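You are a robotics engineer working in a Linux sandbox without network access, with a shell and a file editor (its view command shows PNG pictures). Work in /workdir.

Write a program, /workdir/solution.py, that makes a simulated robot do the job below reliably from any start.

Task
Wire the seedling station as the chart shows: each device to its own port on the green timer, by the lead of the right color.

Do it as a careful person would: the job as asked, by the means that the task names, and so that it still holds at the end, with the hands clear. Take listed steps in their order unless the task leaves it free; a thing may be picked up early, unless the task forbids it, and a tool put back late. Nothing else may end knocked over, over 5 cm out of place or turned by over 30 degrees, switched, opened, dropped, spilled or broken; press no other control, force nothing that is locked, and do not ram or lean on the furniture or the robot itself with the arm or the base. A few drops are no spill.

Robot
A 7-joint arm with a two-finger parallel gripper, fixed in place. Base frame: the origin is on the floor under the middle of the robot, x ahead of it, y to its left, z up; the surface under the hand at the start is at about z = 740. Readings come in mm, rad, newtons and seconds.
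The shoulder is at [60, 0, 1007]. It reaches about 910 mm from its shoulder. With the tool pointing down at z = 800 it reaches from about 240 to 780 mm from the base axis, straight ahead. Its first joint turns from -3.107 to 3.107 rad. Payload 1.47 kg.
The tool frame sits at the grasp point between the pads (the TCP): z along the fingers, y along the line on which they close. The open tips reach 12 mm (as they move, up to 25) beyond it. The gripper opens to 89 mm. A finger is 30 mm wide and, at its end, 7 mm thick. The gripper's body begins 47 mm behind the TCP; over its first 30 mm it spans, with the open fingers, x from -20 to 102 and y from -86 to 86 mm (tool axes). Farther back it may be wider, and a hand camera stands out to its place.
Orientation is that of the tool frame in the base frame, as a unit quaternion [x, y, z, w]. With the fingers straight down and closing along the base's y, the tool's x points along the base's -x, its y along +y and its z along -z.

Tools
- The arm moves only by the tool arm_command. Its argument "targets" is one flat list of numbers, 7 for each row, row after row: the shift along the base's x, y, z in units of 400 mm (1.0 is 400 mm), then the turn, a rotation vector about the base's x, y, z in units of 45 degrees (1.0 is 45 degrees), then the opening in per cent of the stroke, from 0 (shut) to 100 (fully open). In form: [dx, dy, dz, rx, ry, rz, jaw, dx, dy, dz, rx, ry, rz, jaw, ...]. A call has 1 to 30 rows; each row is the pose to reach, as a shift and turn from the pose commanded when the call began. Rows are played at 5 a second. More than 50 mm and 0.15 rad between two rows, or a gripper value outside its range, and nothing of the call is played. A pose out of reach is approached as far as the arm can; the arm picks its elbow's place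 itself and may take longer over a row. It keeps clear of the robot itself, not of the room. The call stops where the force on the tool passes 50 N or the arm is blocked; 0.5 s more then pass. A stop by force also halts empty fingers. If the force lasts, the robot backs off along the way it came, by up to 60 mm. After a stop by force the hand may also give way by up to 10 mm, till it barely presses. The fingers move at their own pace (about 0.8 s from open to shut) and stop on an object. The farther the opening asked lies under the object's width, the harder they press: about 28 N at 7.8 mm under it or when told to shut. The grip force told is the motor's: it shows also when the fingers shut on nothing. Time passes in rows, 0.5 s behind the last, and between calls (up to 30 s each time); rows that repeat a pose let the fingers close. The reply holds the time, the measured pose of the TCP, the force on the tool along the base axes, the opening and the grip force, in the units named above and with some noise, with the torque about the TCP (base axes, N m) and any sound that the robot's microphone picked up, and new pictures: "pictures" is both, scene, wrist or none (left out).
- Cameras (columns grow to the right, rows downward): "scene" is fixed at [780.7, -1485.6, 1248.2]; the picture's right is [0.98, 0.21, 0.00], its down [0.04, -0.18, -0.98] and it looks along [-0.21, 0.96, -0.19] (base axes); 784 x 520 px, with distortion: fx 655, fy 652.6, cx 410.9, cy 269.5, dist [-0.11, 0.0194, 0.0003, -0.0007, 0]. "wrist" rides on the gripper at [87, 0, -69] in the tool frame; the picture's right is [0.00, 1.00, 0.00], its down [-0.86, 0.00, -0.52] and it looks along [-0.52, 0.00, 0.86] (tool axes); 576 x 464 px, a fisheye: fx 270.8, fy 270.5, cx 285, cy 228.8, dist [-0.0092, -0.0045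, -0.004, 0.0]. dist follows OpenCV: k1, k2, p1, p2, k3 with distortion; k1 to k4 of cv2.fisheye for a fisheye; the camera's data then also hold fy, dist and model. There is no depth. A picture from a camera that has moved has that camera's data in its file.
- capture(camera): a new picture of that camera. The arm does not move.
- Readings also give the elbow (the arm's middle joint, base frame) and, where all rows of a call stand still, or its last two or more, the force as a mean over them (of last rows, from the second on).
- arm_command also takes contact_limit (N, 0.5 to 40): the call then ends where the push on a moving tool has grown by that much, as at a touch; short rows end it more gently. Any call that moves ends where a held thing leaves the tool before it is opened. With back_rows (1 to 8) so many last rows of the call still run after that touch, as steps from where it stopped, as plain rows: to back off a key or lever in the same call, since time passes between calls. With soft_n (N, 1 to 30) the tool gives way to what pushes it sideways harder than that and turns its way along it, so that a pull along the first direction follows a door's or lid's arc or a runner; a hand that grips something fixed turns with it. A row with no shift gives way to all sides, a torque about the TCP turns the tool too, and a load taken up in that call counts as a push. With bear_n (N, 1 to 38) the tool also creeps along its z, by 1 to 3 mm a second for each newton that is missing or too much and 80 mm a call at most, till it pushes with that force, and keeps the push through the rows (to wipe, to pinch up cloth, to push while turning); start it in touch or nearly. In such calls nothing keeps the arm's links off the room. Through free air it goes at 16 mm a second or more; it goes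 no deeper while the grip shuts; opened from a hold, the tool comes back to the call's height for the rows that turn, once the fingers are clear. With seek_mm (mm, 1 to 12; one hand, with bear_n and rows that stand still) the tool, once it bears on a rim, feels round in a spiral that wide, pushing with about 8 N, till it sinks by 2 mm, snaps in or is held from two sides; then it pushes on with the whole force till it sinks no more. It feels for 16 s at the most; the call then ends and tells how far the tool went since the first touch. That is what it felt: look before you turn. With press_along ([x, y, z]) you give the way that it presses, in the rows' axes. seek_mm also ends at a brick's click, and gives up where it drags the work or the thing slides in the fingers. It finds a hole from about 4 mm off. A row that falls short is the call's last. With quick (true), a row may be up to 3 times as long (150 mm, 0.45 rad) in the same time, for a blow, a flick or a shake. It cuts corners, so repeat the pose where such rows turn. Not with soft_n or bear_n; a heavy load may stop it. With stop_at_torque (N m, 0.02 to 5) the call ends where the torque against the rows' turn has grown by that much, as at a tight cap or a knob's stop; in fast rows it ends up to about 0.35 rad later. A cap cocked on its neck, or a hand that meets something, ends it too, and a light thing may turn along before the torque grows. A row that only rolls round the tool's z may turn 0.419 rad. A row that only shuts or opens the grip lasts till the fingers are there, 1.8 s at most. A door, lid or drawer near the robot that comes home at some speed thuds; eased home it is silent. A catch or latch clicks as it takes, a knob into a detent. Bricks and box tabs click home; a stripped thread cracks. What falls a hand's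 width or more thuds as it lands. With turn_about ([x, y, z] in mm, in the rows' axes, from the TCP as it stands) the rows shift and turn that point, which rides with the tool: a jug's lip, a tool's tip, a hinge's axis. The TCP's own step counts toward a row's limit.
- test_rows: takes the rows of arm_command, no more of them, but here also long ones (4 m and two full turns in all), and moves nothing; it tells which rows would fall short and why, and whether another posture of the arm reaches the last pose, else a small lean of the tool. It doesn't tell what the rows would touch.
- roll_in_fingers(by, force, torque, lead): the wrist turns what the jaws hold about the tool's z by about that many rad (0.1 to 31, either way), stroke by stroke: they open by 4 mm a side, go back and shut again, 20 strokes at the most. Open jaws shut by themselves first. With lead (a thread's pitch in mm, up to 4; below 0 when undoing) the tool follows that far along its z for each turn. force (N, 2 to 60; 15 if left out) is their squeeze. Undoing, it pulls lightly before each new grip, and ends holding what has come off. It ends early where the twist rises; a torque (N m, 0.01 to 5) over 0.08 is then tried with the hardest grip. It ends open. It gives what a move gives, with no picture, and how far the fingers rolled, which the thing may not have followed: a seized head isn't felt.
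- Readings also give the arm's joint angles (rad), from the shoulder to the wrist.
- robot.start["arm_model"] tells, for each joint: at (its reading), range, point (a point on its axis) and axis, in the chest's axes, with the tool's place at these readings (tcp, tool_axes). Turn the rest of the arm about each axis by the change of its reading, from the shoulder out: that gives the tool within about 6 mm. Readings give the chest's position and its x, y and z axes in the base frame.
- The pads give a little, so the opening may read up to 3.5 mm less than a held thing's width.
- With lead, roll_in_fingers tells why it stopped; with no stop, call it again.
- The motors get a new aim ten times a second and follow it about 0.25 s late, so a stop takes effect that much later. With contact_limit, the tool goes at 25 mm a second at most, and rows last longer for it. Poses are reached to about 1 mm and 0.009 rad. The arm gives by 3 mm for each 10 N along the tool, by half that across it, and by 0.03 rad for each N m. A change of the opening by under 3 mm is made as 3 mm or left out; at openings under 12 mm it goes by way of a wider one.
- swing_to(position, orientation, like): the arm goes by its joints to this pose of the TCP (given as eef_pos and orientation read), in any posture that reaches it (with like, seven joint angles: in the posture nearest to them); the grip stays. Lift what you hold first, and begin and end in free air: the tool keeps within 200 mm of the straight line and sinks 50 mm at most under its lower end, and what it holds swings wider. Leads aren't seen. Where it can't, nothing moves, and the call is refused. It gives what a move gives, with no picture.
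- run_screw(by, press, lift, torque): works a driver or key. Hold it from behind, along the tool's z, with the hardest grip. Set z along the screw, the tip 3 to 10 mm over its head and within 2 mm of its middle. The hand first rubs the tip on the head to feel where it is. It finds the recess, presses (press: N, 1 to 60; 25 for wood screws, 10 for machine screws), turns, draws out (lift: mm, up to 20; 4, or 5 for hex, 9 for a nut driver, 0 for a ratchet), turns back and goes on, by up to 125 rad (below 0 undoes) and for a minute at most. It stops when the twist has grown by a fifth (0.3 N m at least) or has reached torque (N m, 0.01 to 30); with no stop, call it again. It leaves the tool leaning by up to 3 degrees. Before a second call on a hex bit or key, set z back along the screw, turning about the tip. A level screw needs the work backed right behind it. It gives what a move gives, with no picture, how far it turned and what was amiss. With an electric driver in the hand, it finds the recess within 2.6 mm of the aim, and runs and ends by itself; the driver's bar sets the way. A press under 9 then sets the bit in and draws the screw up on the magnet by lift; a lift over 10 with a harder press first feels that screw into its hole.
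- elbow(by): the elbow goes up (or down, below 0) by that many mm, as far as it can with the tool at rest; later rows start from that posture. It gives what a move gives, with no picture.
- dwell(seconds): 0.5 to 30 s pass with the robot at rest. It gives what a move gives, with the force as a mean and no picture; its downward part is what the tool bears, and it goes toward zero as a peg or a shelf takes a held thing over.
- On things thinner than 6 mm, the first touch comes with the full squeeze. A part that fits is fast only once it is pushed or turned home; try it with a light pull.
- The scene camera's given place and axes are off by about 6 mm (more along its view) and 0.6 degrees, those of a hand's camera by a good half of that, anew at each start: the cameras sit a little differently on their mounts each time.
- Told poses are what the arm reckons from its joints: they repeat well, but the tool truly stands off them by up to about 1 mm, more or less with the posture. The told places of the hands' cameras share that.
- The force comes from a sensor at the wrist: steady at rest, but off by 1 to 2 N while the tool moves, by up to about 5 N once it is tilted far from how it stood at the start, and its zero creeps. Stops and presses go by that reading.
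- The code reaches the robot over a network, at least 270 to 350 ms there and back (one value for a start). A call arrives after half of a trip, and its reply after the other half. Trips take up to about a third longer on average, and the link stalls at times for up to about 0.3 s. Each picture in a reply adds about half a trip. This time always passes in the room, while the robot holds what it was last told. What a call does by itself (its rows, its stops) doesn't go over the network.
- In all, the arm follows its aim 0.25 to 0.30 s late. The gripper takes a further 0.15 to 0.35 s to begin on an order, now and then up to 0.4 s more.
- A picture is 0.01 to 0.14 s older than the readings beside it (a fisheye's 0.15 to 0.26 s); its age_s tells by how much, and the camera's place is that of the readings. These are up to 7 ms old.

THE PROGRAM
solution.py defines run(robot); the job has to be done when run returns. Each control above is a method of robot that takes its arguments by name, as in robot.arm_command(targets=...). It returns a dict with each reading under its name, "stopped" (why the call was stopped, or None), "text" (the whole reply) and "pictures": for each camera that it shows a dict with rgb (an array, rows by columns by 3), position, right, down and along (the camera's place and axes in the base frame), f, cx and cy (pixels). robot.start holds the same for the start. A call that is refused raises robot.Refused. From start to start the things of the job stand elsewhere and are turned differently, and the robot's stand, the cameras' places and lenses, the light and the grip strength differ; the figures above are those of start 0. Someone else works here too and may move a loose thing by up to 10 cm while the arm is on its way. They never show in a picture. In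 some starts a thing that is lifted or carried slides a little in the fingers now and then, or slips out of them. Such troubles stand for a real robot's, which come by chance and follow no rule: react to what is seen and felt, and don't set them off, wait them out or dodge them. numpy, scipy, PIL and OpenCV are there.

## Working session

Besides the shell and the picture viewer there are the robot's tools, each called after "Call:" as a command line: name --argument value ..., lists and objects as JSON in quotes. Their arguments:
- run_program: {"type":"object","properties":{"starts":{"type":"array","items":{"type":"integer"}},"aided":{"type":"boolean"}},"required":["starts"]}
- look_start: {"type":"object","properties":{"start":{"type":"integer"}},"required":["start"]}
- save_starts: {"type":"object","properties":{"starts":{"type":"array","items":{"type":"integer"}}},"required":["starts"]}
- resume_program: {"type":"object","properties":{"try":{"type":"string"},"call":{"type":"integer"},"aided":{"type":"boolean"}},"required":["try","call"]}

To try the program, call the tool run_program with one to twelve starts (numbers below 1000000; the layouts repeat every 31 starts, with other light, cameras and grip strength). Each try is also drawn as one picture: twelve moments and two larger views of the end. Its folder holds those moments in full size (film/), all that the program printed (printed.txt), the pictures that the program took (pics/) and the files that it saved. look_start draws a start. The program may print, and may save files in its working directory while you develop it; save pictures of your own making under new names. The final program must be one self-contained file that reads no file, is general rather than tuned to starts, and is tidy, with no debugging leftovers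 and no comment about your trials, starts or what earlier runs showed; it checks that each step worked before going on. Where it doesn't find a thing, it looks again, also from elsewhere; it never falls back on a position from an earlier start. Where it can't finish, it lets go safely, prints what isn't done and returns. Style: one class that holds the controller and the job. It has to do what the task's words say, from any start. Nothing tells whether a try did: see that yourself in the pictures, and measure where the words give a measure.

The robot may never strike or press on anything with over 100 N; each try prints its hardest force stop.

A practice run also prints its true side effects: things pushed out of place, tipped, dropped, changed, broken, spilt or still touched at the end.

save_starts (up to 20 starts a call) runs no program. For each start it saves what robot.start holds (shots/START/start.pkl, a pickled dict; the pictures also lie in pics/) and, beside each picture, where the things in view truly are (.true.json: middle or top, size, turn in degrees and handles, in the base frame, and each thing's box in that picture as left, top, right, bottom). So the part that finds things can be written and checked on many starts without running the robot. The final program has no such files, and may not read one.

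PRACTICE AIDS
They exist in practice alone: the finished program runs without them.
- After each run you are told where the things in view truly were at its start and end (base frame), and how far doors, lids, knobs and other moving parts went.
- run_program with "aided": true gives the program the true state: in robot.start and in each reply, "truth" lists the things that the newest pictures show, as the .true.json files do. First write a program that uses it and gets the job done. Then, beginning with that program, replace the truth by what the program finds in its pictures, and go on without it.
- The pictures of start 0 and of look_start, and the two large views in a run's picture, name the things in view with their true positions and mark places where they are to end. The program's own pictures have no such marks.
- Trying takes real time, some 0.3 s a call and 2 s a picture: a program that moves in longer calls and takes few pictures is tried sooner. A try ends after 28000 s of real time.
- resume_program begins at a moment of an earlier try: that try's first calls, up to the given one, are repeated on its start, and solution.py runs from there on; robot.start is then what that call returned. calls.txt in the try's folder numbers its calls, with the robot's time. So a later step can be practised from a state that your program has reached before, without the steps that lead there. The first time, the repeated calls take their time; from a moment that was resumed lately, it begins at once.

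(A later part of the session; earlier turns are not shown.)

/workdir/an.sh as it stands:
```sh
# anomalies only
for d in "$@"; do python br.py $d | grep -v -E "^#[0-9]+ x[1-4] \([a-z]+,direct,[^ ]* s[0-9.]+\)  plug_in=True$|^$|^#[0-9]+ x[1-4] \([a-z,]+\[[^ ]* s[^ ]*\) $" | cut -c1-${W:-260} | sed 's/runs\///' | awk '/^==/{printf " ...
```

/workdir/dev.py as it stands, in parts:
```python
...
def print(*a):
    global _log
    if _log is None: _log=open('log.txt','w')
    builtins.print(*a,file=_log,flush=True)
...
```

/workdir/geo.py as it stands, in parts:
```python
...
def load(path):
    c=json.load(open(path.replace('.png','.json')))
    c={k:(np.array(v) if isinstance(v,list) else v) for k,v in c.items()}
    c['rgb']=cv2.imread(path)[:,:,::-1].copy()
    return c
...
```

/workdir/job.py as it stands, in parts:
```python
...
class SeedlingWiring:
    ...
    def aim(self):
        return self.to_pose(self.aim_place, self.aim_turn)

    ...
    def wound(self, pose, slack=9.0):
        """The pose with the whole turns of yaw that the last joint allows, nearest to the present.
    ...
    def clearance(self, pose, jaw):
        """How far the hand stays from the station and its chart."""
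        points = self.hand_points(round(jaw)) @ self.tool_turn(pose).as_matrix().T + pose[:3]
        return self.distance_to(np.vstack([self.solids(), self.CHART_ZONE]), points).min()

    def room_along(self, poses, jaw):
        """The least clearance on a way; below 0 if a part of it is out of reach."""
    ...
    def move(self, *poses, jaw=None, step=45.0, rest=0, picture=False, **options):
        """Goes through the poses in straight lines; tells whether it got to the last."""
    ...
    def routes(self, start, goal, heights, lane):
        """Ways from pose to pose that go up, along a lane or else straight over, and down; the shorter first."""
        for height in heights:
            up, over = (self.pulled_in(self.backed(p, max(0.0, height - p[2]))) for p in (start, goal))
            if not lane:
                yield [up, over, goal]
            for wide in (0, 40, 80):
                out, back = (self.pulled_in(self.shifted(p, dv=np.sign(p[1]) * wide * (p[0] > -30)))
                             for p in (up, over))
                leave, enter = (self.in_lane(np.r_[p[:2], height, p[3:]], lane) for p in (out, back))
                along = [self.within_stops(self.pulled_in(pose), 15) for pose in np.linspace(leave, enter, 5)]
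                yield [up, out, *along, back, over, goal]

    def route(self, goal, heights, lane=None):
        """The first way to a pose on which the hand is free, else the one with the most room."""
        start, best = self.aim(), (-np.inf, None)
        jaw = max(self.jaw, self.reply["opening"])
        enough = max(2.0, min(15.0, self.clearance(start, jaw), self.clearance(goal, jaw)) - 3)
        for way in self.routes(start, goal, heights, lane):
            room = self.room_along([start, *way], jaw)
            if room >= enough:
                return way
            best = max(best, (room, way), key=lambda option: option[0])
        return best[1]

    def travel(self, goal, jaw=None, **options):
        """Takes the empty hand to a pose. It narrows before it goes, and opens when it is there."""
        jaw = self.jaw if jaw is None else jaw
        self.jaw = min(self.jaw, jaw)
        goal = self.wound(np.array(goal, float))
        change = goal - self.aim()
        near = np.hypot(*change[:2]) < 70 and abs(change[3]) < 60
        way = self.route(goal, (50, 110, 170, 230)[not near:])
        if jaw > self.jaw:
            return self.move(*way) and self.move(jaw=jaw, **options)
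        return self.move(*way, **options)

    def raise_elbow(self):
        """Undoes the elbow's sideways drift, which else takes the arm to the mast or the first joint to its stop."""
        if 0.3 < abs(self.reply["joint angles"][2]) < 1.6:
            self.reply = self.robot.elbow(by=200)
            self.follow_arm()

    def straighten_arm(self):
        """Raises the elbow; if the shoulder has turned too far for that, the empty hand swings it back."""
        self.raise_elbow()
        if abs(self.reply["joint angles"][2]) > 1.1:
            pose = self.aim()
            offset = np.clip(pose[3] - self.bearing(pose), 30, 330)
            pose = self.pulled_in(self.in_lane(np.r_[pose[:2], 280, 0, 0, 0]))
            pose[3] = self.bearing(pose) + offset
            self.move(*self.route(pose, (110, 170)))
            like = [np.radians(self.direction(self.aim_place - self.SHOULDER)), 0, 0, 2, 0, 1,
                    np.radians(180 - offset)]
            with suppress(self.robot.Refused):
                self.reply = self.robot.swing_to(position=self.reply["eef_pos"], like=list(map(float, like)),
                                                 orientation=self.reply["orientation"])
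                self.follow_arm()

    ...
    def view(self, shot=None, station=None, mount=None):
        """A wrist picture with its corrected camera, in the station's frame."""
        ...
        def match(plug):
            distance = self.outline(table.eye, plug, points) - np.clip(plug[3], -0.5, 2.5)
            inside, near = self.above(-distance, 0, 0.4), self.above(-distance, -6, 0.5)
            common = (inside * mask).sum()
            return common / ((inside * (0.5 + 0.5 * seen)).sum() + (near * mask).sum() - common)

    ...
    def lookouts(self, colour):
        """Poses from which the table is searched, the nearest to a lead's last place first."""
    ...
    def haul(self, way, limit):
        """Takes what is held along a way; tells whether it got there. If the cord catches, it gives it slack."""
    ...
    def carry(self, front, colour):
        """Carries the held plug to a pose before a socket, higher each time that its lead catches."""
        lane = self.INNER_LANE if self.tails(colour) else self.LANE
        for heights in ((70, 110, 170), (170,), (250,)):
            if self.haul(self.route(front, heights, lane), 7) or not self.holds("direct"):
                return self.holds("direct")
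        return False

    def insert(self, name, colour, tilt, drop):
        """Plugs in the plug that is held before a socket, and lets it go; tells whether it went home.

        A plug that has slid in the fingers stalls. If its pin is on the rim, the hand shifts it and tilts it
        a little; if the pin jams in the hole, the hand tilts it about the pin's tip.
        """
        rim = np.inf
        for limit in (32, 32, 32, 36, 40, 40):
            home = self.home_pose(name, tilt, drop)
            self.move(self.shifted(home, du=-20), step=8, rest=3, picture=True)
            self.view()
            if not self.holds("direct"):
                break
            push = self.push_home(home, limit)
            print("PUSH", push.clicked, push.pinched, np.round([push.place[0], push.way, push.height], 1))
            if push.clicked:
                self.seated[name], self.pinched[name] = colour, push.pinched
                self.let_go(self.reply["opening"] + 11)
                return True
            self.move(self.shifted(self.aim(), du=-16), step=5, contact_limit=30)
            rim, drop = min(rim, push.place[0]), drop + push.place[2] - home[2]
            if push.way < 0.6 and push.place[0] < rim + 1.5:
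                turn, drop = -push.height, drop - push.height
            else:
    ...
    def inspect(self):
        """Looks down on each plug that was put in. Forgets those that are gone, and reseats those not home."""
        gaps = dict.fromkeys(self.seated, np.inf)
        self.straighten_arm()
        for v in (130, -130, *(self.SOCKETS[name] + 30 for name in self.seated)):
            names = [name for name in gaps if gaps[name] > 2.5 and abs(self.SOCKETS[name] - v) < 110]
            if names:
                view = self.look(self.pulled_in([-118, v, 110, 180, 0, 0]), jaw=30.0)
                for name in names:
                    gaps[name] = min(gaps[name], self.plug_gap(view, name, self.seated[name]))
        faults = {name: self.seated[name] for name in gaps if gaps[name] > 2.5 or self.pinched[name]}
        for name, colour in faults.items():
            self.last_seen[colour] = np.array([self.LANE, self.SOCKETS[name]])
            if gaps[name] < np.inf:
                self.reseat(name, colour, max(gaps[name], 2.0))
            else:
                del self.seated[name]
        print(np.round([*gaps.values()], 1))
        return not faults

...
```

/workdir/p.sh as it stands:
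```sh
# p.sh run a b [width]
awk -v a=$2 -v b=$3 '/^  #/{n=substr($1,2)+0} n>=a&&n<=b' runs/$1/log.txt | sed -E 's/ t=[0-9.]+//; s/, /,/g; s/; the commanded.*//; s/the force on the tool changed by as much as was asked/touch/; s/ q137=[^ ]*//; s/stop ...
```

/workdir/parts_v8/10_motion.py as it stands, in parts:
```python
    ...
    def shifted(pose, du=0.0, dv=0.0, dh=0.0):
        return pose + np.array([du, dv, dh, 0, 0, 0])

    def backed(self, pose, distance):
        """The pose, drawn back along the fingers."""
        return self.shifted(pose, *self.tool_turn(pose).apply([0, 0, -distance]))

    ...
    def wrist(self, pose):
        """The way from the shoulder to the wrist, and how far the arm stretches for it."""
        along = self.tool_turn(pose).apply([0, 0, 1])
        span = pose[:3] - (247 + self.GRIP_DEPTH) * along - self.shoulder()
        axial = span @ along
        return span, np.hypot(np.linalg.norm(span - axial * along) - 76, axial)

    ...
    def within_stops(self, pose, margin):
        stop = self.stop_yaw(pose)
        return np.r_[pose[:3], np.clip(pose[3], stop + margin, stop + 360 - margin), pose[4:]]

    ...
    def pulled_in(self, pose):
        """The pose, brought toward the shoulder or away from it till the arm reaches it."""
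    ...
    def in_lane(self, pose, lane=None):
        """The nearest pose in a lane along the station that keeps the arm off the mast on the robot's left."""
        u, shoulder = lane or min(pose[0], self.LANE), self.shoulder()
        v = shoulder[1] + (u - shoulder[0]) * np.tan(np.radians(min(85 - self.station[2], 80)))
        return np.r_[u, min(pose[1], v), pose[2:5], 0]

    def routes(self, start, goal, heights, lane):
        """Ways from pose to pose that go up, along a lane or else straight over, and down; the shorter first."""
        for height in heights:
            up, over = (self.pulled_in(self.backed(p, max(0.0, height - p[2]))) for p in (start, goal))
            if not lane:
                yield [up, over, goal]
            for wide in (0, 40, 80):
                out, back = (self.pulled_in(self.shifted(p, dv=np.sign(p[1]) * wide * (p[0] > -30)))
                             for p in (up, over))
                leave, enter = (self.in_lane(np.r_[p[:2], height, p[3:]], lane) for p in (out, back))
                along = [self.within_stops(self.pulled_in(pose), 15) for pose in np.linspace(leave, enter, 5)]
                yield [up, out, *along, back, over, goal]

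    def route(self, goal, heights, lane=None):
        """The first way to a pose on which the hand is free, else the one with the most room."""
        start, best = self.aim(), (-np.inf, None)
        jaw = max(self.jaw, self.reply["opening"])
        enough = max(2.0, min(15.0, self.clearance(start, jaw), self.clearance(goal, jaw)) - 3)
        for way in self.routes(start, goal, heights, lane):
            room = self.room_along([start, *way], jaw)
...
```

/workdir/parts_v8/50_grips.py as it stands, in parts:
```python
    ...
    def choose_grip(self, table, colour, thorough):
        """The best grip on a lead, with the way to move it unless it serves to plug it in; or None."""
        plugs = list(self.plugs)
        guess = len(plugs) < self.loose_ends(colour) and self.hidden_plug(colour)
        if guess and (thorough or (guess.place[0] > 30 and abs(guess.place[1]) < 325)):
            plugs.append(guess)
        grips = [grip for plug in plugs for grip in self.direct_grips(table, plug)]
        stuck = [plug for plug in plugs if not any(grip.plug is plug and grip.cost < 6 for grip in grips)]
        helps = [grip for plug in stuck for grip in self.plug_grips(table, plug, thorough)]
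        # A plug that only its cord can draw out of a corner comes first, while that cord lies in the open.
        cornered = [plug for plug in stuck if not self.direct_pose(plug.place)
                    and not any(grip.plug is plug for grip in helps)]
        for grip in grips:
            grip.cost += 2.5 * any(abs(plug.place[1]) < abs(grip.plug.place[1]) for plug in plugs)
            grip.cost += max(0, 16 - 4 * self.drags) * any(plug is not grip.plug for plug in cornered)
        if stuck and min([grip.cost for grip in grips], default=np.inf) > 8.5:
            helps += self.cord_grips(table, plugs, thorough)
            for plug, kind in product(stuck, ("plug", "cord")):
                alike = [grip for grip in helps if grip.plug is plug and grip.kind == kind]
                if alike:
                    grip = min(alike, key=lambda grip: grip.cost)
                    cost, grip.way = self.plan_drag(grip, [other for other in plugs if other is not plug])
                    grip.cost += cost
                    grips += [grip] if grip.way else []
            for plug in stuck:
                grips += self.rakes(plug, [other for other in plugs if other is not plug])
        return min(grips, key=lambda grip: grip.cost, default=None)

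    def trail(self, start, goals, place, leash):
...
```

View /workdir/v/a.jpg

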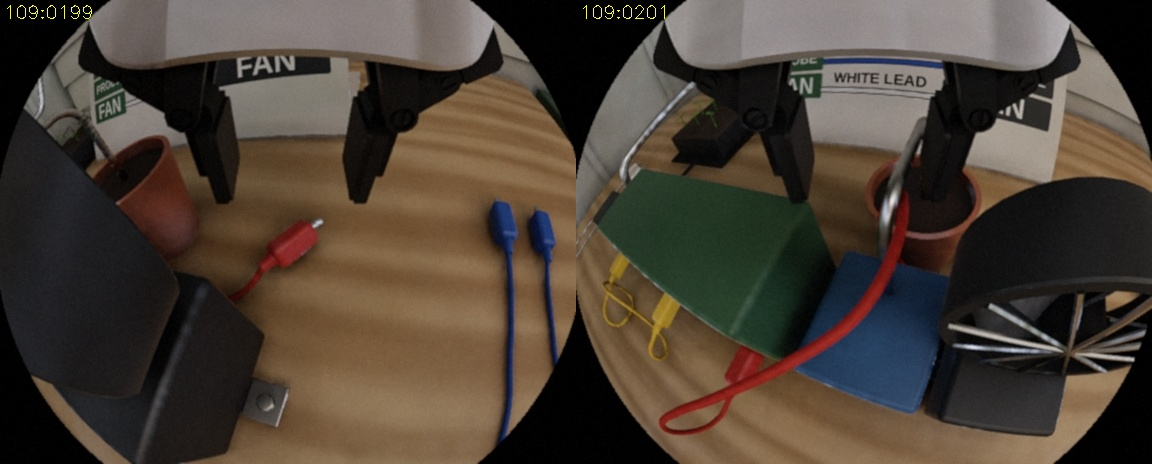

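```bash
cd /workdir && python - <<'E'
import re
p='parts/10_motion.py'; s=open(p).read()
old=s[s.index("                yield [up, out, *along, back, over, goal]\n"):s.index("    def raise_elbow(self):")]
new='''                yield [up, out, *along, back, over, goal]
                if wide:
                    yield [out, *along, back, goal]

    def route(self, goal, heights, lane=None):
        """The first way to a pose on which the hand is free, else the one with the most room: (room, way)."""
        start, best = self.aim(), (-np.inf, None)
        jaw = max(self.jaw, self.reply["opening"])
        enough = max(3.0, min(15.0, self.clearance(start, jaw), self.clearance(goal, jaw)) - 3)
        for way in self.routes(start, goal, heights, lane):
            room = self.room_along([start, *way], jaw)
            if room >= enough:
                return room, way
            if room >= best[0]:
                best = (room, way)
        return best

    def travel(self, goal, jaw=None, **options):
        """Takes the empty hand to a pose, feeling its way where that is tight.

        The hand narrows before it goes, and opens when it is there.
        """
        jaw = self.jaw if jaw is None else jaw
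        self.jaw = min(self.jaw, jaw)
        goal = self.wound(np.array(goal, float))
        change = goal - self.aim()
        near = np.hypot(*change[:2]) < 70 and abs(change[3]) < 60
        room, way = self.route(goal, (50, 110, 170, 230)[not near:])
        care = {"contact_limit": 6} if room < 5 else {}
        if jaw > self.jaw:
            return self.move(*way, **care) and self.move(jaw=jaw, **options)
        return self.move(*way, **care, **options)

'''
s=s.replace(old,new)
s=s.replace("            self.move(*self.route(pose, (110, 170)))\n","            self.move(*self.route(pose, (110, 170))[1], contact_limit=6)\n")
open(p,'w').write(s)
p='parts/60_handling.py'; s=open(p).read()
s=s.replace("self.haul(self.route(front, heights, lane), 7)","self.haul(self.route(front, heights, lane)[1], 7)")
open(p,'w').write(s)
E
sh build.sh; grep -n "self.route(" job.py
cat > t16.py <<'E'
import pickle, glob, numpy as np, job, sys
from types import SimpleNamespace
from multiprocessing import Pool
def one(f):
    d=pickle.load(open(f,'rb'))
    if 'reply' not in d or d['pose'][2]>110 or d['pose'][0]<-40 or d['jaw']==0 and d['reply']['opening']>5: return None
    j=job.SeedlingWiring(SimpleNamespace(start=d['reply'])); j.station=d['station']; j.mount=d['mount']; j.seated=d['seated']; j.jaw=d['jaw']
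    start=j.aim(); c=j.clearance(start,max(j.jaw,d['reply']['opening']))
    if c>25: return None
    j.last_seen['red']=start[:2]
    return f,start.round(0).tolist(),round(float(c),1),[round(float(j.route(j.wound(lo),(110,170,230))[0]),1) for lo in list(j.lookouts('red'))[:4]]
if __name__=='__main__':
    fs=sorted(glob.glob('runs/02[3-5]*/view_*.pkl'))
    with Pool(4) as p: out=[o for o in p.map(one,fs,20) if o]
    print(len(fs),len(out))
    for o in out:
        if min(o[3])<5: print(o)
E
nproc; time python t16.py
```

```text
330:        room, way = self.route(goal, (50, 110, 170, 230)[not near:])
350:            self.move(*self.route(pose, (110, 170))[1], contact_limit=6)
1145:            if self.haul(self.route(front, heights, lane)[1], 7) or not self.holds("direct"):
2
1766 58
('runs/025_start109/view_0193.pkl', [137.0, -286.0, 72.0, 16.0, 6.0, 12.0], 8.1, [2.5, 2.5, 2.5, 2.5])
('runs/025_start109/view_0199.pkl', [137.0, -287.0, 72.0, 16.0, 6.0, 12.0], 9.1, [0.0, 0.0, 1.3, 0.0])
real	0m2.159s
user	0m3.437s
sys	0m0.423s
```

```bash
cd /workdir && sed -i 's/for wide in (0, 40, 80):/for wide in (0, 40, 80, 140):/' parts/10_motion.py && sh build.sh && python t16.py && python - <<'E'
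import pickle, numpy as np, job
from types import SimpleNamespace
d=pickle.load(open('runs/025_start109/view_0199.pkl','rb'))
r=SimpleNamespace(start=d['reply'])
j=job.SeedlingWiring(r); j.station=d['station']; j.mount=d['mount']; j.seated=d['seated']; j.jaw=d['jaw']; j.last_seen['red']=np.array([142,-272.])
start=j.aim(); print(start.round(1), j.clearance(start,51))
for lo in list(j.lookouts('red'))[:3]:
    goal=j.wound(lo); print('goal',goal.round(0), j.clearance(goal,51).round(1))
    print([round(float(j.room_along([start,*w],51)),1) for w in j.routes(start,goal,(110,170,230),None)])
    w=j.route(goal,(110,170,230)); print(w[0]); print(np.round(w[1]))
E
```

```text
1766 58
('runs/025_start109/view_0193.pkl', [137.0, -286.0, 72.0, 16.0, 6.0, 12.0], 8.1, [2.5, 2.5, 2.5, 2.5])
('runs/025_start109/view_0199.pkl', [137.0, -287.0, 72.0, 16.0, 6.0, 12.0], 9.1, [0.0, 0.0, 1.3, 0.0])
[ 137.3 -286.9   71.9   15.9    5.8   11.9] 9.090368781191854
goal [   0. -420.  190.  -19.    0.    0.] 98.4
[0.0, 0.0, 0.0, 0.0, 0.0, 0.0, 0.0, 0.0, 0.0, 0.0, 0.0, 0.0, 0.0, 0.0, 0.0, 0.0, 0.0, 0.0, 0.0, 0.0, 0.0, 0.0, 0.0, 0.0]
0.0
[[   7. -387.  226.   16.    6.   12.]
 [-120. -387.  230.   16.    6.    0.]
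 [-120. -415.  230.    7.    4.    0.]
 [-120. -443.  230.   -1.    3.    0.]
 [-120. -470.  230.  -10.    1.    0.]
 [-120. -498.  230.  -19.    0.    0.]
 [ -58. -498.  230.  -19.    0.    0.]
 [   0. -420.  190.  -19.    0.    0.]]
goal [ -60. -180.  170.    0.    0.    0.] 76.9
[0.0, 0.0, 0.0, 0.0, 0.0, 0.0, 0.0, 0.0, 0.0, 0.0, 0.0, 0.0, 0.0, 0.0, 0.0, 0.0, 0.0, 0.0, 0.0, 0.0, 0.0, 0.0, 0.0, 0.0]
0.0
[[   7. -387.  226.   16.    6.   12.]
 [-120. -387.  230.   16.    6.    0.]
 [-120. -336.  230.   12.    4.    0.]
 [-120. -284.  230.    8.    3.    0.]
 [-120. -232.  230.    4.    1.    0.]
 [-120. -180.  230.    0.    0.    0.]
 [ -60. -180.  230.    0.    0.    0.]
 [ -60. -180.  170.    0.    0.    0.]]
goal [-60. 180. 170.  45.   0.   0.] 62.4
[0.0, 0.0, 0.0, 0.0, 0.0, 0.0, 0.0, 0.0, 0.0, 0.0, 0.0, 0.0, 0.0, 0.0, 0.0, 0.0, 0.0, 0.0, 0.0, 0.0, 0.0, 0.0, 0.0, 0.0]
0.0
[[   7. -387.  226.   16.    6.   12.]
 [-120. -387.  230.   16.    6.    0.]
 [-120. -246.  230.   23.    4.    0.]
 [-120. -104.  230.   30.    3.    0.]
 [-120.   38.  230.   38.    1.    0.]
 [-120.  180.  230.   45.    0.    0.]
 [ -60.  180.  230.   45.    0.    0.]
 [ -60.  180.  170.   45.    0.    0.]]
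```

```bash
cd /workdir && W=330 sh an.sh runs/025_start97 runs/025_start100 runs/025_start41 runs/025_start47 runs/025_start109 runs/025_start62| grep -v PUSH | cut -c1-300
```

```text
025_start97 
  #10 x2 (yellow,direct,[137,348,9,12,15,0],32,c3.0p[143,349,12],m0.83 s0.20)  hoist=
  #96 x2 (blue,direct,[3,-438,9,338,15,0],32,c0.3p[9,-440,338],m0.83 s0.19)  hoist=
  #150 x9 (bluep[-53,-422,9,344,0,0],26,c7.7p[-35,-427,344],m0.79 s0.04,0,to,[25,-425,-15]) 
  #215 x2 (red,direct,[39,-358,13,25,15,0],32,c4.1p[45,-355,25],m0.84 s0.22)  take=False
  #242 x6 (red,cord,[-126,-433,4,24,0,0],22,c7.3p[3,-362,241],m0.68 s0.14,148,to,[-175,-450,22]) 
  #257 x2 (red,direct,[-36,-392,13,16,15,0],32,c4.1p[-30,-390,16],m0.72 s0.10)  [#261 plug_in [-36,-393,16,15,15,-0]F[-1,0,7] w16.8 stopped in row 1: touch]
  #292 x3 (red,cord,[-181,-65,4,139,0,0],36,c10.0p[-29,-55,17],m0.74 s0.12,154,to,[-200,125,83])  [#298  [-180,-36,30,131,-0,-0]F[5,-0,0] w2.8 stopped in row 2: touch]
  #314 x8 (red,cord,[-181,-62,4,329,0,0],22,c13.6p[-31,-58,23],m0.62 s0.08,164,to,[-175,-300,325])  [#323  [-176,-116,31,-31,0,0]F[4,1,0] w2.8 stopped in row 3: touch]
  #341 x8 (red,cord,[-151,-104,4,13,0,0],22,c9.6p[-33,-62,31],m0.75 s0.09,139,to,[-175,-275,56])  take=False
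  #359 x9 (red,cord,[-140,-81,4,1,0,0],22,c16.2p[-25,-57,30],m0.80 s0.00,121,to,[-175,-250,49])  take=False
  #378 x9 (red,cord,[-171,-106,4,10,0,0],22,c14.7p[-38,-68,191],m0.80 s0.04,150,to,[-200,-175,29])  take=False [#388 unplug [-45,-78,39,-0,15,1]F[1,0,0] w16.0 heard: pop] unplug=True hoist=
025_start100 
  #86 x2 (blue,direct,[115,-401,9,333,15,0],32,c0.6p[120,-404,333],m0.83 s0.20)  hoist=
  #193 x2 (redp[-13,-374,9,66,0,0],26,c7.3p[-20,-391,66],m0.74 s0.32,0,to,[-50,-350,67])  take=False
  #212 x9 (red,cord,[-59,-461,4,46,0,0],22,c8.1p[-4,-411,42],m0.72 s0.13,74,to,[-100,-500,47]) 
  #236 x9 (red,rake,[-31,-461,15,51,0,-30],0,c8.3p[-47,-448,51],m0.68 s0.15,0,to,[-85,-417,51])  rake=True
  #255 x8 (red,rake,[-147,-409,15,275,0,-30],0,c11.0p[-124,-407,85],m0.70 s0.27,0,to,[-77,-403,275])  rake=True
  #263 x2 (red,rake,[-44,-461,15,203,0,30],0,c9.8p[-54,-438,43],m0.64 s0.22,0,to,[-72,-397,203])  rake=False
  #272 x2 (red,rake,[-54,-426,15,233,0,30],0,c8.5p[-73,-413,63],m0.75 s0.37,0,to,[-111,-385,234])  rake=True
  #279 x2 (red,rake,[-171,-409,15,289,0,-30],0,c8.2p[-151,-403,109],m0.67 s0.15,0,to,[-105,-387,289])  rake=True
  #287 x2 (red,rake,[-66,-433,16,400,0,-45],0,c9.8p[-85,-411,80],m0.68 s0.14,0,to,[-112,-381,401])  rake=True
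  #391 x3 (redp[-106,-415,9,289,0,0],26,c7.4p[-101,-432,109],m0.62 s0.14,0,to,[-75,-375,289])  take=False
  #398 x2 (red,rake,[-123,-465,15,324,0,-30],0,c8.3p[-111,-448,144],m0.73 s0.23,0,to,[-83,-408,325])  rake=True
  #407 x2 (red,rake,[-51,-399,15,130,0,-30],0,c8.2p[-67,-412,130],m0.65 s0.13,0,to,[-105,-445,130])  rake=True
025_start41 
  #157 x2 (blue,direct,[117,-411,9,352,15,0],32,c0.4p[123,-412,352],m0.84 s0.22)  hoist=
  #264 x8 (red,cord,[-6,-491,4,56,0,0],22,c7.4p[94,-364,178],m0.83 s0.05,164,to,[-50,-525,52]) 
  #285 x6 (red,cord,[-54,-532,4,49,0,0],22,c7.6p[61,-405,190],m0.76 s0.05,173,to,[-100,-550,43]) 
  #303 x6 (red,rake,[37,-461,15,386,0,-30],0,c10.3p[25,-437,176],m0.68 s0.05,0,to,[7,-399,386])  rake=True
  #319 x6 (red,cord,[-43,-427,4,231,0,0],22,c6.8p[-13,-378,71],m0.62 s0.09,59,to,[-75,-475,230]) 
  #339 x6 (red,rake,[-19,-448,15,414,0,-30],0,c8.8p[-37,-435,224],m0.68 s0.08,0,to,[-76,-408,415])  rake=True
025_start47 
  #93 x2 (red,rake,[132,-302,16,492,0,-45],0,c13.1p[113,-319,332],m0.80 s0.38,0,to,[81,-350,493])  rake=True
  #102 x2 (red,rake,[85,-345,16,321,0,45],0,c8.3p[72,-361,321],m0.82 s0.28,0,to,[42,-400,322])  rake=True
  #111 x2 (red,rake,[99,-346,16,475,0,-45],0,c9.0p[77,-357,315],m0.82 s0.39,0,to,[37,-377,476])  rake=True
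  #289 x28 (red,direct,[-10,-434,13,-0,15,0],32,c1.3p[-4,-435,-0],m0.79 s0.17)  push_home=False
  #428 x3 (white,rake,[144,435,15,347,0,30],0,c8.5p[140,415,347],m0.84 s0.23,0,to,[130,367,347])  rake=True
025_start109 
  #99 x2 (red,rake,[132,-302,16,492,0,-45],0,c13.1p[114,-319,332],m0.80 s0.39,0,to,[81,-350,492])  rake=True
  #108 x2 (red,rake,[86,-353,16,491,0,-45],0,c8.3p[71,-366,311],m0.82 s0.36,0,to,[34,-399,491])  rake=True
  #118 x2 (red,rake,[66,-370,16,476,0,-45],0,c8.2p[47,-379,296],m0.81 s0.36,0,to,[4,-402,477])  rake=True
  #127 x2 (red,rake,[55,-362,16,312,0,45],0,c8.9p[36,-379,292],m0.80 s0.34,0,to,[3,-410,312])  rake=True
  #136 x2 (red,rake,[2,-414,15,438,0,-30],0,c8.1p[-18,-410,258],m0.82 s0.39,0,to,[-67,-401,439])  rake=True
  #251 x16 (redp[-63,-124,7,344,0,6],26,c7.7p[-63,-124,164],m0.79 s0.37,0,to,[-75,-325,-16])  take=False
025_start62 
  #10 x2 (yellow,direct,[105,334,9,338,15,0],32,c3.3p[111,332,338],m0.83 s0.21)  hoist=
```

```bash
cd /workdir && python - <<'E'
p='parts/10_motion.py'; s=open(p).read()
old=s[s.index("    def routes(self"):s.index("    def route(self")]
new='''    def routes(self, start, goal, heights, lane):
        """Ways from pose to pose, the shorter first: straight over, or else along a lane.

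        They reach the lane by going up and then sideways, or the other way round.
        """
        for height in heights:
            up, over = (self.pulled_in(self.backed(p, max(0.0, height - p[2]))) for p in (start, goal))
            if not lane:
                yield [up, over, goal]
            for wide in (0, 40, 80):
                aside, out, back, beside = (self.pulled_in(self.shifted(p, dv=np.sign(p[1]) * wide * (p[0] > -30)))
                                            for p in (start, up, over, goal))
                leave, enter = (self.in_lane(np.r_[p[:2], height, p[3:]], lane) for p in (out, back))
                along = [self.within_stops(self.pulled_in(pose), 15) for pose in np.linspace(leave, enter, 5)]
                yield [up, out, *along, back, over, goal]
                if wide:
                    yield [aside, out, *along, back, beside, goal]

'''
s=s.replace(old,new)
open(p,'w').write(s)
E
sh build.sh; python t16.py;  python - <<'E'
import pickle, numpy as np, job
from types import SimpleNamespace
d=pickle.load(open('runs/025_start109/view_0199.pkl','rb'))
r=SimpleNamespace(start=d['reply'])
j=job.SeedlingWiring(r); j.station=d['station']; j.mount=d['mount']; j.seated=d['seated']; j.jaw=d['jaw']; j.last_seen['red']=np.array([142,-272.])
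start=j.aim(); print(start.round(1), j.clearance(start,51), j.wrist(start)[1])
for lo in list(j.lookouts('red'))[:3]:
    goal=j.wound(lo); print('goal',goal.round(0), j.clearance(goal,51).round(1))
    print([round(float(j.room_along([start,*w],51)),1) for w in j.routes(start,goal,(110,170,230),None)])
    w=j.route(goal,(110,170,230)); print(w[0]); print(np.round(w[1]))
E
```

```text
1766 58
('runs/025_start109/view_0193.pkl', [137.0, -286.0, 72.0, 16.0, 6.0, 12.0], 8.1, [2.5, 2.5, 2.5, 2.5])
('runs/025_start109/view_0199.pkl', [137.0, -287.0, 72.0, 16.0, 6.0, 12.0], 9.1, [0.0, 0.0, 1.3, 0.0])
[ 137.3 -286.9   71.9   15.9    5.8   11.9] 9.090368781191854 630.7515760632125
goal [   0. -420.  190.  -19.    0.    0.] 98.4
[0.0, 0.0, 0.0, 0.0, 0.0, 0.0, 0.0, 0.0, 0.0, 0.0, 0.0, 0.0, 0.0, 0.0, 0.0, 0.0, 0.0, 0.0]
0.0
[[  89. -341.   72.   16.    6.   12.]
 [  34. -351.  226.   16.    6.   12.]
 [-120. -351.  230.   16.    6.    0.]
 [-120. -381.  230.    7.    4.    0.]
 [-120. -412.  230.   -1.    3.    0.]
 [-120. -442.  230.  -10.    1.    0.]
 [-120. -472.  230.  -19.    0.    0.]
 [ -29. -472.  230.  -19.    0.    0.]
 [ -18. -483.  190.  -19.    0.    0.]
 [   0. -420.  190.  -19.    0.    0.]]
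goal [ -60. -180.  170.    0.    0.    0.] 76.9
[0.0, 0.0, 0.0, 0.0, 0.0, 0.0, 0.0, 0.0, 0.0, 0.0, 0.0, 0.0, 0.0, 0.0, 0.0, 0.0, 0.0, 0.0]
0.0
[[  89. -341.   72.   16.    6.   12.]
 [  34. -351.  226.   16.    6.   12.]
 [-120. -351.  230.   16.    6.    0.]
 [-120. -308.  230.   12.    4.    0.]
 [-120. -265.  230.    8.    3.    0.]
 [-120. -223.  230.    4.    1.    0.]
 [-120. -180.  230.    0.    0.    0.]
 [ -60. -180.  230.    0.    0.    0.]
 [ -60. -180.  170.    0.    0.    0.]
 [ -60. -180.  170.    0.    0.    0.]]
goal [-60. 180. 170.  45.   0.   0.] 62.4
[0.0, 0.0, 0.0, 0.0, 0.0, 0.0, 0.0, 0.0, 0.0, 0.0, 0.0, 0.0, 0.0, 0.0, 0.0, 0.0, 0.0, 0.0]
0.0
[[  89. -341.   72.   16.    6.   12.]
 [  34. -351.  226.   16.    6.   12.]
 [-120. -351.  230.   16.    6.    0.]
 [-120. -218.  230.   23.    4.    0.]
 [-120.  -85.  230.   30.    3.    0.]
 [-120.   47.  230.   38.    1.    0.]
 [-120.  180.  230.   45.    0.    0.]
 [ -60.  180.  230.   45.    0.    0.]
 [ -60.  180.  170.   45.    0.    0.]
 [ -60.  180.  170.   45.    0.    0.]]
```

```bash
cd /workdir && python - <<'E'
p='parts/10_motion.py'; s=open(p).read(); o=open('parts_v8/10_motion.py').read()
s=s.replace(s[s.index("    def routes(self"):s.index("    def route(self")], o[o.index("    def routes(self"):o.index("    def route(self")])
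open(p,'w').write(s)
p='parts/50_grips.py'; s=open(p).read()
old="        return min(grips, key=lambda grip: grip.cost, default=None)\n"
new='''        return next(filter(self.has_exit, sorted(grips, key=lambda grip: grip.cost)), None)

    def has_exit(self, grip):
        """Whether there is a free way between the lane and the place above a grip."""
        hover = self.backed(self.wound(grip.pose), self.HOVER)
        lane = self.pulled_in(self.in_lane(np.r_[hover[:2], 170, hover[3], 0, 0]))
        return any(self.room_along([hover, *way], grip.jaw) > 3
                   for way in self.routes(hover, lane, (110, 170, 230), None))
'''
assert old in s
s=s.replace(old,new)
open(p,'w').write(s)
E
sh build.sh; python t16.py
cat > t17.py <<'E'
import pickle, glob, re, numpy as np, job, sys
from types import SimpleNamespace
n=0
for run in sorted(glob.glob('runs/02[2-5]*')):
    fs=sorted(glob.glob(run+'/view_*.pkl'))
    if not fs: continue
    d=pickle.load(open(fs[-1],'rb'))
    if 'reply' not in d: continue
    j=job.SeedlingWiring(SimpleNamespace(start=d['reply'])); j.station=d['station']; j.mount=d['mount']
    for l in open(run+'/log.txt'):
        m=re.match(r"GRIP \w+ -> \('\w+', '(\w+)', (\[[^]]*\]), ([0-9.]+)",l)
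        if m:
            n+=1
            g=SimpleNamespace(pose=np.array(eval(m[2])),jaw=float(m[3]))
            if not j.has_exit(g): print(run,l[:150].strip())
print(n)
E
python t17.py
```

```text
1766 58
('runs/025_start109/view_0193.pkl', [137.0, -286.0, 72.0, 16.0, 6.0, 12.0], 8.1, [2.5, 2.5, 2.5, 2.5])
('runs/025_start109/view_0199.pkl', [137.0, -287.0, 72.0, 16.0, 6.0, 12.0], 9.1, [0.0, 0.0, 1.3, 0.0])
runs/025_start109 GRIP red -> ('red', 'plug', [139.4, -272.8, 13.5, 375.3, 6.0, 12.0], 51.0, 'cost 13.8', 'plug', [139.4, -272.8, 325.3], 'm0.81 s0.31', 0, 'to', [125.0
runs/025_start109 GRIP red -> ('red', 'plug', [139.0, -272.8, 13.5, 376.0, 6.0, 12.0], 51.0, 'cost 14.7', 'plug', [139.0, -272.8, 326.0], 'm0.79 s0.33', 0, 'to', [125.0
1033
```

```bash
cd /workdir && for d in runs/0[12]*; do h=$(grep -o "hardest at [0-9]* N" $d/log.txt 2>/dev/null | tail -1); [ -n "$h" ] && echo $d $h; done; grep -l "blocked" runs/02*/log.txt; echo; for d in runs/025*; do echo $d $(grep -c "out of reach" $d/log.txt) $(grep "arm_" $d/log.txt | grep -c "out of reach") $(grep -o " t=[0-9.]*" $d/log.txt | tail -1); done
```

```text
runs/011_start2 hardest at 74 N
runs/012_start10 hardest at 62 N
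runs/020_start40 hardest at 51 N
runs/024_start47 hardest at 50 N
runs/025_start109 hardest at 83 N
runs/020_start40/log.txt

runs/025_start100 47 1 t=1362.9
runs/025_start109 66 0 t=1386.0
runs/025_start38 43 0 t=900.1
runs/025_start40 50 0 t=1043.0
runs/025_start41 51 1 t=1291.8
runs/025_start47 69 1 t=1390.0
runs/025_start62 40 0 t=849.0
runs/025_start66 26 0 t=1077.9
runs/025_start70 42 0 t=819.4
runs/025_start81 23 0 t=1015.2
runs/025_start90 38 0 t=867.4
runs/025_start97 64 0 t=1548.8
```

```bash
cd /workdir && sh p.sh 025_start97 255 300 190 | grep -v elbo
```

```text
#255 at=[-0.2,-420.9,190.1,-14.5,-0.1,-0.2] F=[0.6,-0.4,0.9] w=29.7  
#256 at=[0.5,-420.2,189.8,-14.4,0.1,-0.1] F=[0.6,0.1,0.6] w=88.8 PIC TRUE r[-9,-357,8]/-143/90 r[-29,-390,8]/-159/90 y[-17,25,40]/-180/90 b[-17,-157,40]/0/90 b[-19,-27,41]/0/88 w[-15,385,8]/
GRIP red -> ('red','direct',[-35.5,-391.8,13.0,16.1,15.0,0.0],32.0,'cost 5.5','plug',[-29.8,-390.2,16.1],'m0.69 s0.07') cpu 0.0 [[-9.0,-357.0,37.0,0.71],[-30.0,-390.0,16.0,0.69]]
#257 at=[-50.7,-396.8,71.7,15.9,14.6,-0.0] F=[0.8,0.1,0.7] w=31.9 PIC TRUE r[-9,-357,8]/-143/90 r[-29,-390,8]/-159/90 y[-18,156,40]/0/90 y[-17,25,40]/-180/90 b[-17,-157,40]/0/90 b[-19,-27,41
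GRIP red -> ('red','direct',[-36.4,-392.2,13.0,16.2,15.0,0.0],32.0,'cost 4.1','plug',[-30.6,-390.5,16.2],'m0.72 s0.10') cpu 0.0 [[-31.0,-391.0,16.0,0.72],[-9.0,-357.0,37.0,0.71]]
>> take
#258 at=[-43.0,-393.5,37.1,16.4,15.3,0.1] F=[0.6,0.1,0.6] w=31.9  
#259 at=[-36.6,-392.3,12.8,15.9,15.1,-0.3] F=[1.0,0.3,0.7] w=31.9  
#260 at=[-36.5,-392.7,13.4,15.9,15.1,-0.3] F=[0.9,0.3,0.9] w=15.7  
<< take True
>> plug_in
#261 at=[-36.4,-393.8,16.9,15.7,15.2,-0.4] F=[-1.3,0.2,7.0] w=16.8  stopped in row 1: touch
#262 at=[-36.1,-394.5,14.9,16.0,15.1,-0.6] F=[-0.6,-1.8,6.9] w=16.8  
#263 at=[-76.3,-400.7,160.3,16.3,14.8,-0.3] F=[1.1,0.1,0.0] w=16.5  
#264 at=[-74.4,-404.2,164.0,16.2,15.2,-0.4] F=[0.7,0.4,0.0] w=16.5  
#265 at=[-120.3,-404.8,170.4,16.1,15.0,-0.3] F=[1.0,0.0,0.6] w=16.5  
#266 at=[-120.8,-323.0,168.7,11.9,14.8,0.4] F=[0.7,0.4,-0.3] w=16.5  
#267 at=[-119.4,-243.3,171.5,8.0,15.3,0.1] F=[0.6,0.2,0.8] w=16.5  
#268 at=[-119.9,-163.1,169.7,3.9,15.2,0.1] F=[0.6,0.1,0.2] w=16.5  
#269 at=[-120.7,-82.3,169.7,12.9,14.9,-0.3] F=[-1.3,0.2,-0.4] w=16.5  
#270 at=[-78.8,-82.4,166.4,0.2,15.6,2.1] F=[-0.1,0.4,0.0] w=16.5  
#272 at=[-80.0,-82.2,164.9,0.1,15.1,2.2] F=[1.2,-0.1,0.7] w=16.5  
#274 at=[-46.9,-78.9,46.0,0.0,15.2,1.7] F=[-1.3,-2.4,0.8] w=16.5  
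>> insert
#275 at=[-41.3,-77.2,44.4,-0.0,15.2,2.1] F=[-2.6,-1.6,0.9] w=16.5 PIC TRUE r[-30,-57,9]/-162/88 r[-26,-78,39]/178/92 y[-18,156,40]/0/90 y[-17,25,40]/-180/90 b[-17,-157,40]/0/90 b[-19,-25,39]
>> push_home
#276 at=[-40.3,-77.4,44.3,0.1,15.3,2.1] F=[-0.6,-0.2,0.1] w=16.5  stopped in row 3: touch
#277 at=[-41.0,-77.5,44.5,-0.0,15.2,2.1] F=[0.3,-0.1,-1.4] w=16.5  
#278 at=[-41.0,-77.3,44.6,-0.2,14.9,2.1] F=[-3.9,-0.8,-0.2] w=16.5  
#279 at=[-39.9,-77.4,44.7,-0.0,14.8,2.1] F=[-7.7,-0.4,1.9] w=16.5  
#280 at=[-38.5,-77.4,44.6,0.1,15.0,1.9] F=[-10.1,-1.1,2.6] w=16.5  
#281 at=[-38.3,-77.4,45.0,-0.1,14.4,1.9] F=[-13.0,-2.1,1.7] w=16.5  
#282 at=[-38.1,-77.0,44.7,-0.3,14.7,2.0] F=[-16.1,-1.6,2.6] w=16.5  
#283 at=[-37.7,-77.3,44.6,-0.0,14.8,2.0] F=[-18.1,-1.5,1.2] w=16.5  
#284 at=[-36.9,-77.2,44.7,-0.2,14.7,2.0] F=[-22.8,-2.2,3.4] w=16.5  
#285 at=[-32.7,-77.5,45.4,0.1,15.0,2.0] F=[-16.6,-2.3,-1.3] w=16.5  heard: snap
#286 at=[-32.6,-77.5,45.7,0.0,14.8,1.7] F=[0.7,-0.1,-2.5] w=16.5  
<< push_home True
PUSH True False [-32.7   8.3  -3.7]
#287 at=[-32.4,-77.5,46.0,0.1,15.4,1.6] F=[0.9,0.1,-0.2] w=27.2  
#288 at=[-83.7,-83.3,233.6,13.7,-0.3,0.3] F=[1.1,0.1,0.7] w=27.2  
<< insert True
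<< plug_in True
#289 at=[-0.2,-418.6,189.7,-14.7,0.1,0.1] F=[0.6,-0.2,0.8] w=27.2  
#290 at=[-0.4,-419.9,189.4,-14.7,0.1,0.1] F=[0.7,-0.1,0.8] w=88.8 PIC TRUE r[-30,-57,9]/-162/88 r[-17,-78,40]/179/90 y[-17,25,40]/-180/90 b[-17,-157,40]/0/90 b[-19,-25,39]/-2/91 w[-15,385,8]
GRIP red -> None cpu 0.0 [[-27.0,-61.0,372.0,0.59]]
#291 at=[-59.5,-179.8,170.1,6.2,-0.1,-0.2] F=[0.4,0.6,0.6] w=88.8 PIC TRUE r[-30,-57,9]/-162/88 r[-17,-78,40]/179/90 y[-18,156,40]/0/90 y[-17,25,40]/-180/90 b[-17,-157,40]/0/90 b[-19,-25,39]
GRIP red -> ('red','cord',[-181.4,-63.8,4.5,142.2,0.0,0.0],36.0,'cost 11.4','plug',[-26.6,-60.9,371.8],'m0.59 s0.08',156,'to',[-200.0,125.0,88.0]) cpu 0.0 [[-27.0,-61.0,372.0,0.59]]
#292 at=[-182.2,-64.0,64.8,142.2,-0.3,0.1] F=[1.0,0.0,0.6] w=36.1 PIC TRUE r[-30,-57,9]/-162/88 r[-17,-78,40]/179/90 y[-18,156,40]/0/90 y[-17,25,40]/-180/90 b[-17,-157,40]/0/90 b[-19,-25,39]
GRIP red -> ('red','cord',[-181.2,-65.3,4.5,139.3,0.0,0.0],36.0,'cost 10.0','plug',[-29.2,-55.3,17.2],'m0.74 s0.12',154,'to',[-200.0,125.0,83.0]) cpu 0.3 [[-29.0,-55.0,17.0,0.74]]
>> take
#293 at=[-181.2,-65.0,29.8,139.5,0.5,-0.0] F=[0.7,0.1,0.6] w=36.1  
#294 at=[-180.4,-65.1,4.4,139.5,-0.0,-0.2] F=[0.6,-0.1,1.0] w=36.1  stopped in row 8: touch
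#295 at=[-180.9,-65.1,5.5,139.5,0.1,-0.2] F=[0.6,0.1,0.6] w=36.1  
#296 at=[-180.5,-65.2,5.7,139.1,-0.0,-0.2] F=[1.0,-0.0,1.0] w=2.8  
<< take True
#297 at=[-181.8,-65.1,29.9,139.6,-0.3,0.2] F=[0.9,0.6,0.5] w=2.8  
#298 at=[-180.2,-36.8,30.9,131.1,-0.4,-0.5] F=[5.0,-0.8,0.7] w=2.8  stopped in row 2: touch
#299 at=[-182.6,-65.3,4.8,139.4,0.4,0.3] F=[3.6,-0.1,1.9] w=2.8  
>> set_down
#300 at=[-182.5,-65.8,6.1,139.3,0.4,0.3] F=[3.3,0.1,1.5] w=2.8  
<< set_down 
```

```bash
cd /workdir && python - <<'E'
p='parts/60_handling.py'; s=open(p).read()
s=s.replace('''step=8, rest=3, picture=True)
            self.view()
''','''step=8, rest=3)
''')
s=s.replace('''            print("PUSH", push.clicked, push.pinched, np.round([push.place[0], push.way, push.height], 1))
''','')
open(p,'w').write(s)
p='parts/70_job.py'; s=open(p).read()
s=s.replace('''        print(np.round([*gaps.values()], 1))
''','')
open(p,'w').write(s)
E
sh build.sh; grep -n "print\|open(\|import" job.py; python -m pyflakes job.py 2>/dev/null; awk 'length>120' job.py; cp job.py solution.py; cp -r parts parts_v9; python -c "import solution"
```

```text
9:from contextlib import suppress
10:from functools import lru_cache
11:from itertools import product
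12:from types import SimpleNamespace
14:import cv2
15:import numpy as np
16:from scipy import ndimage
17:from scipy.optimize import least_squares, minimize
18:from scipy.sparse.csgraph import dijkstra
19:from scipy.spatial.distance import cdist
20:from scipy.spatial.transform import Rotation
771:    def footprint(self, point, yaw, jaw):
779:        points = self.footprint(point, yaw, jaw)
835:                points = self.footprint(bit[:2], bit[2] + skew, jaw)
1312:                print("The station was not found.")
1314:            print(f"The robot refused a call: {refusal}")
1322:                    print(f"Not done: the {colour} lead is not plugged into the {name} socket.")
```

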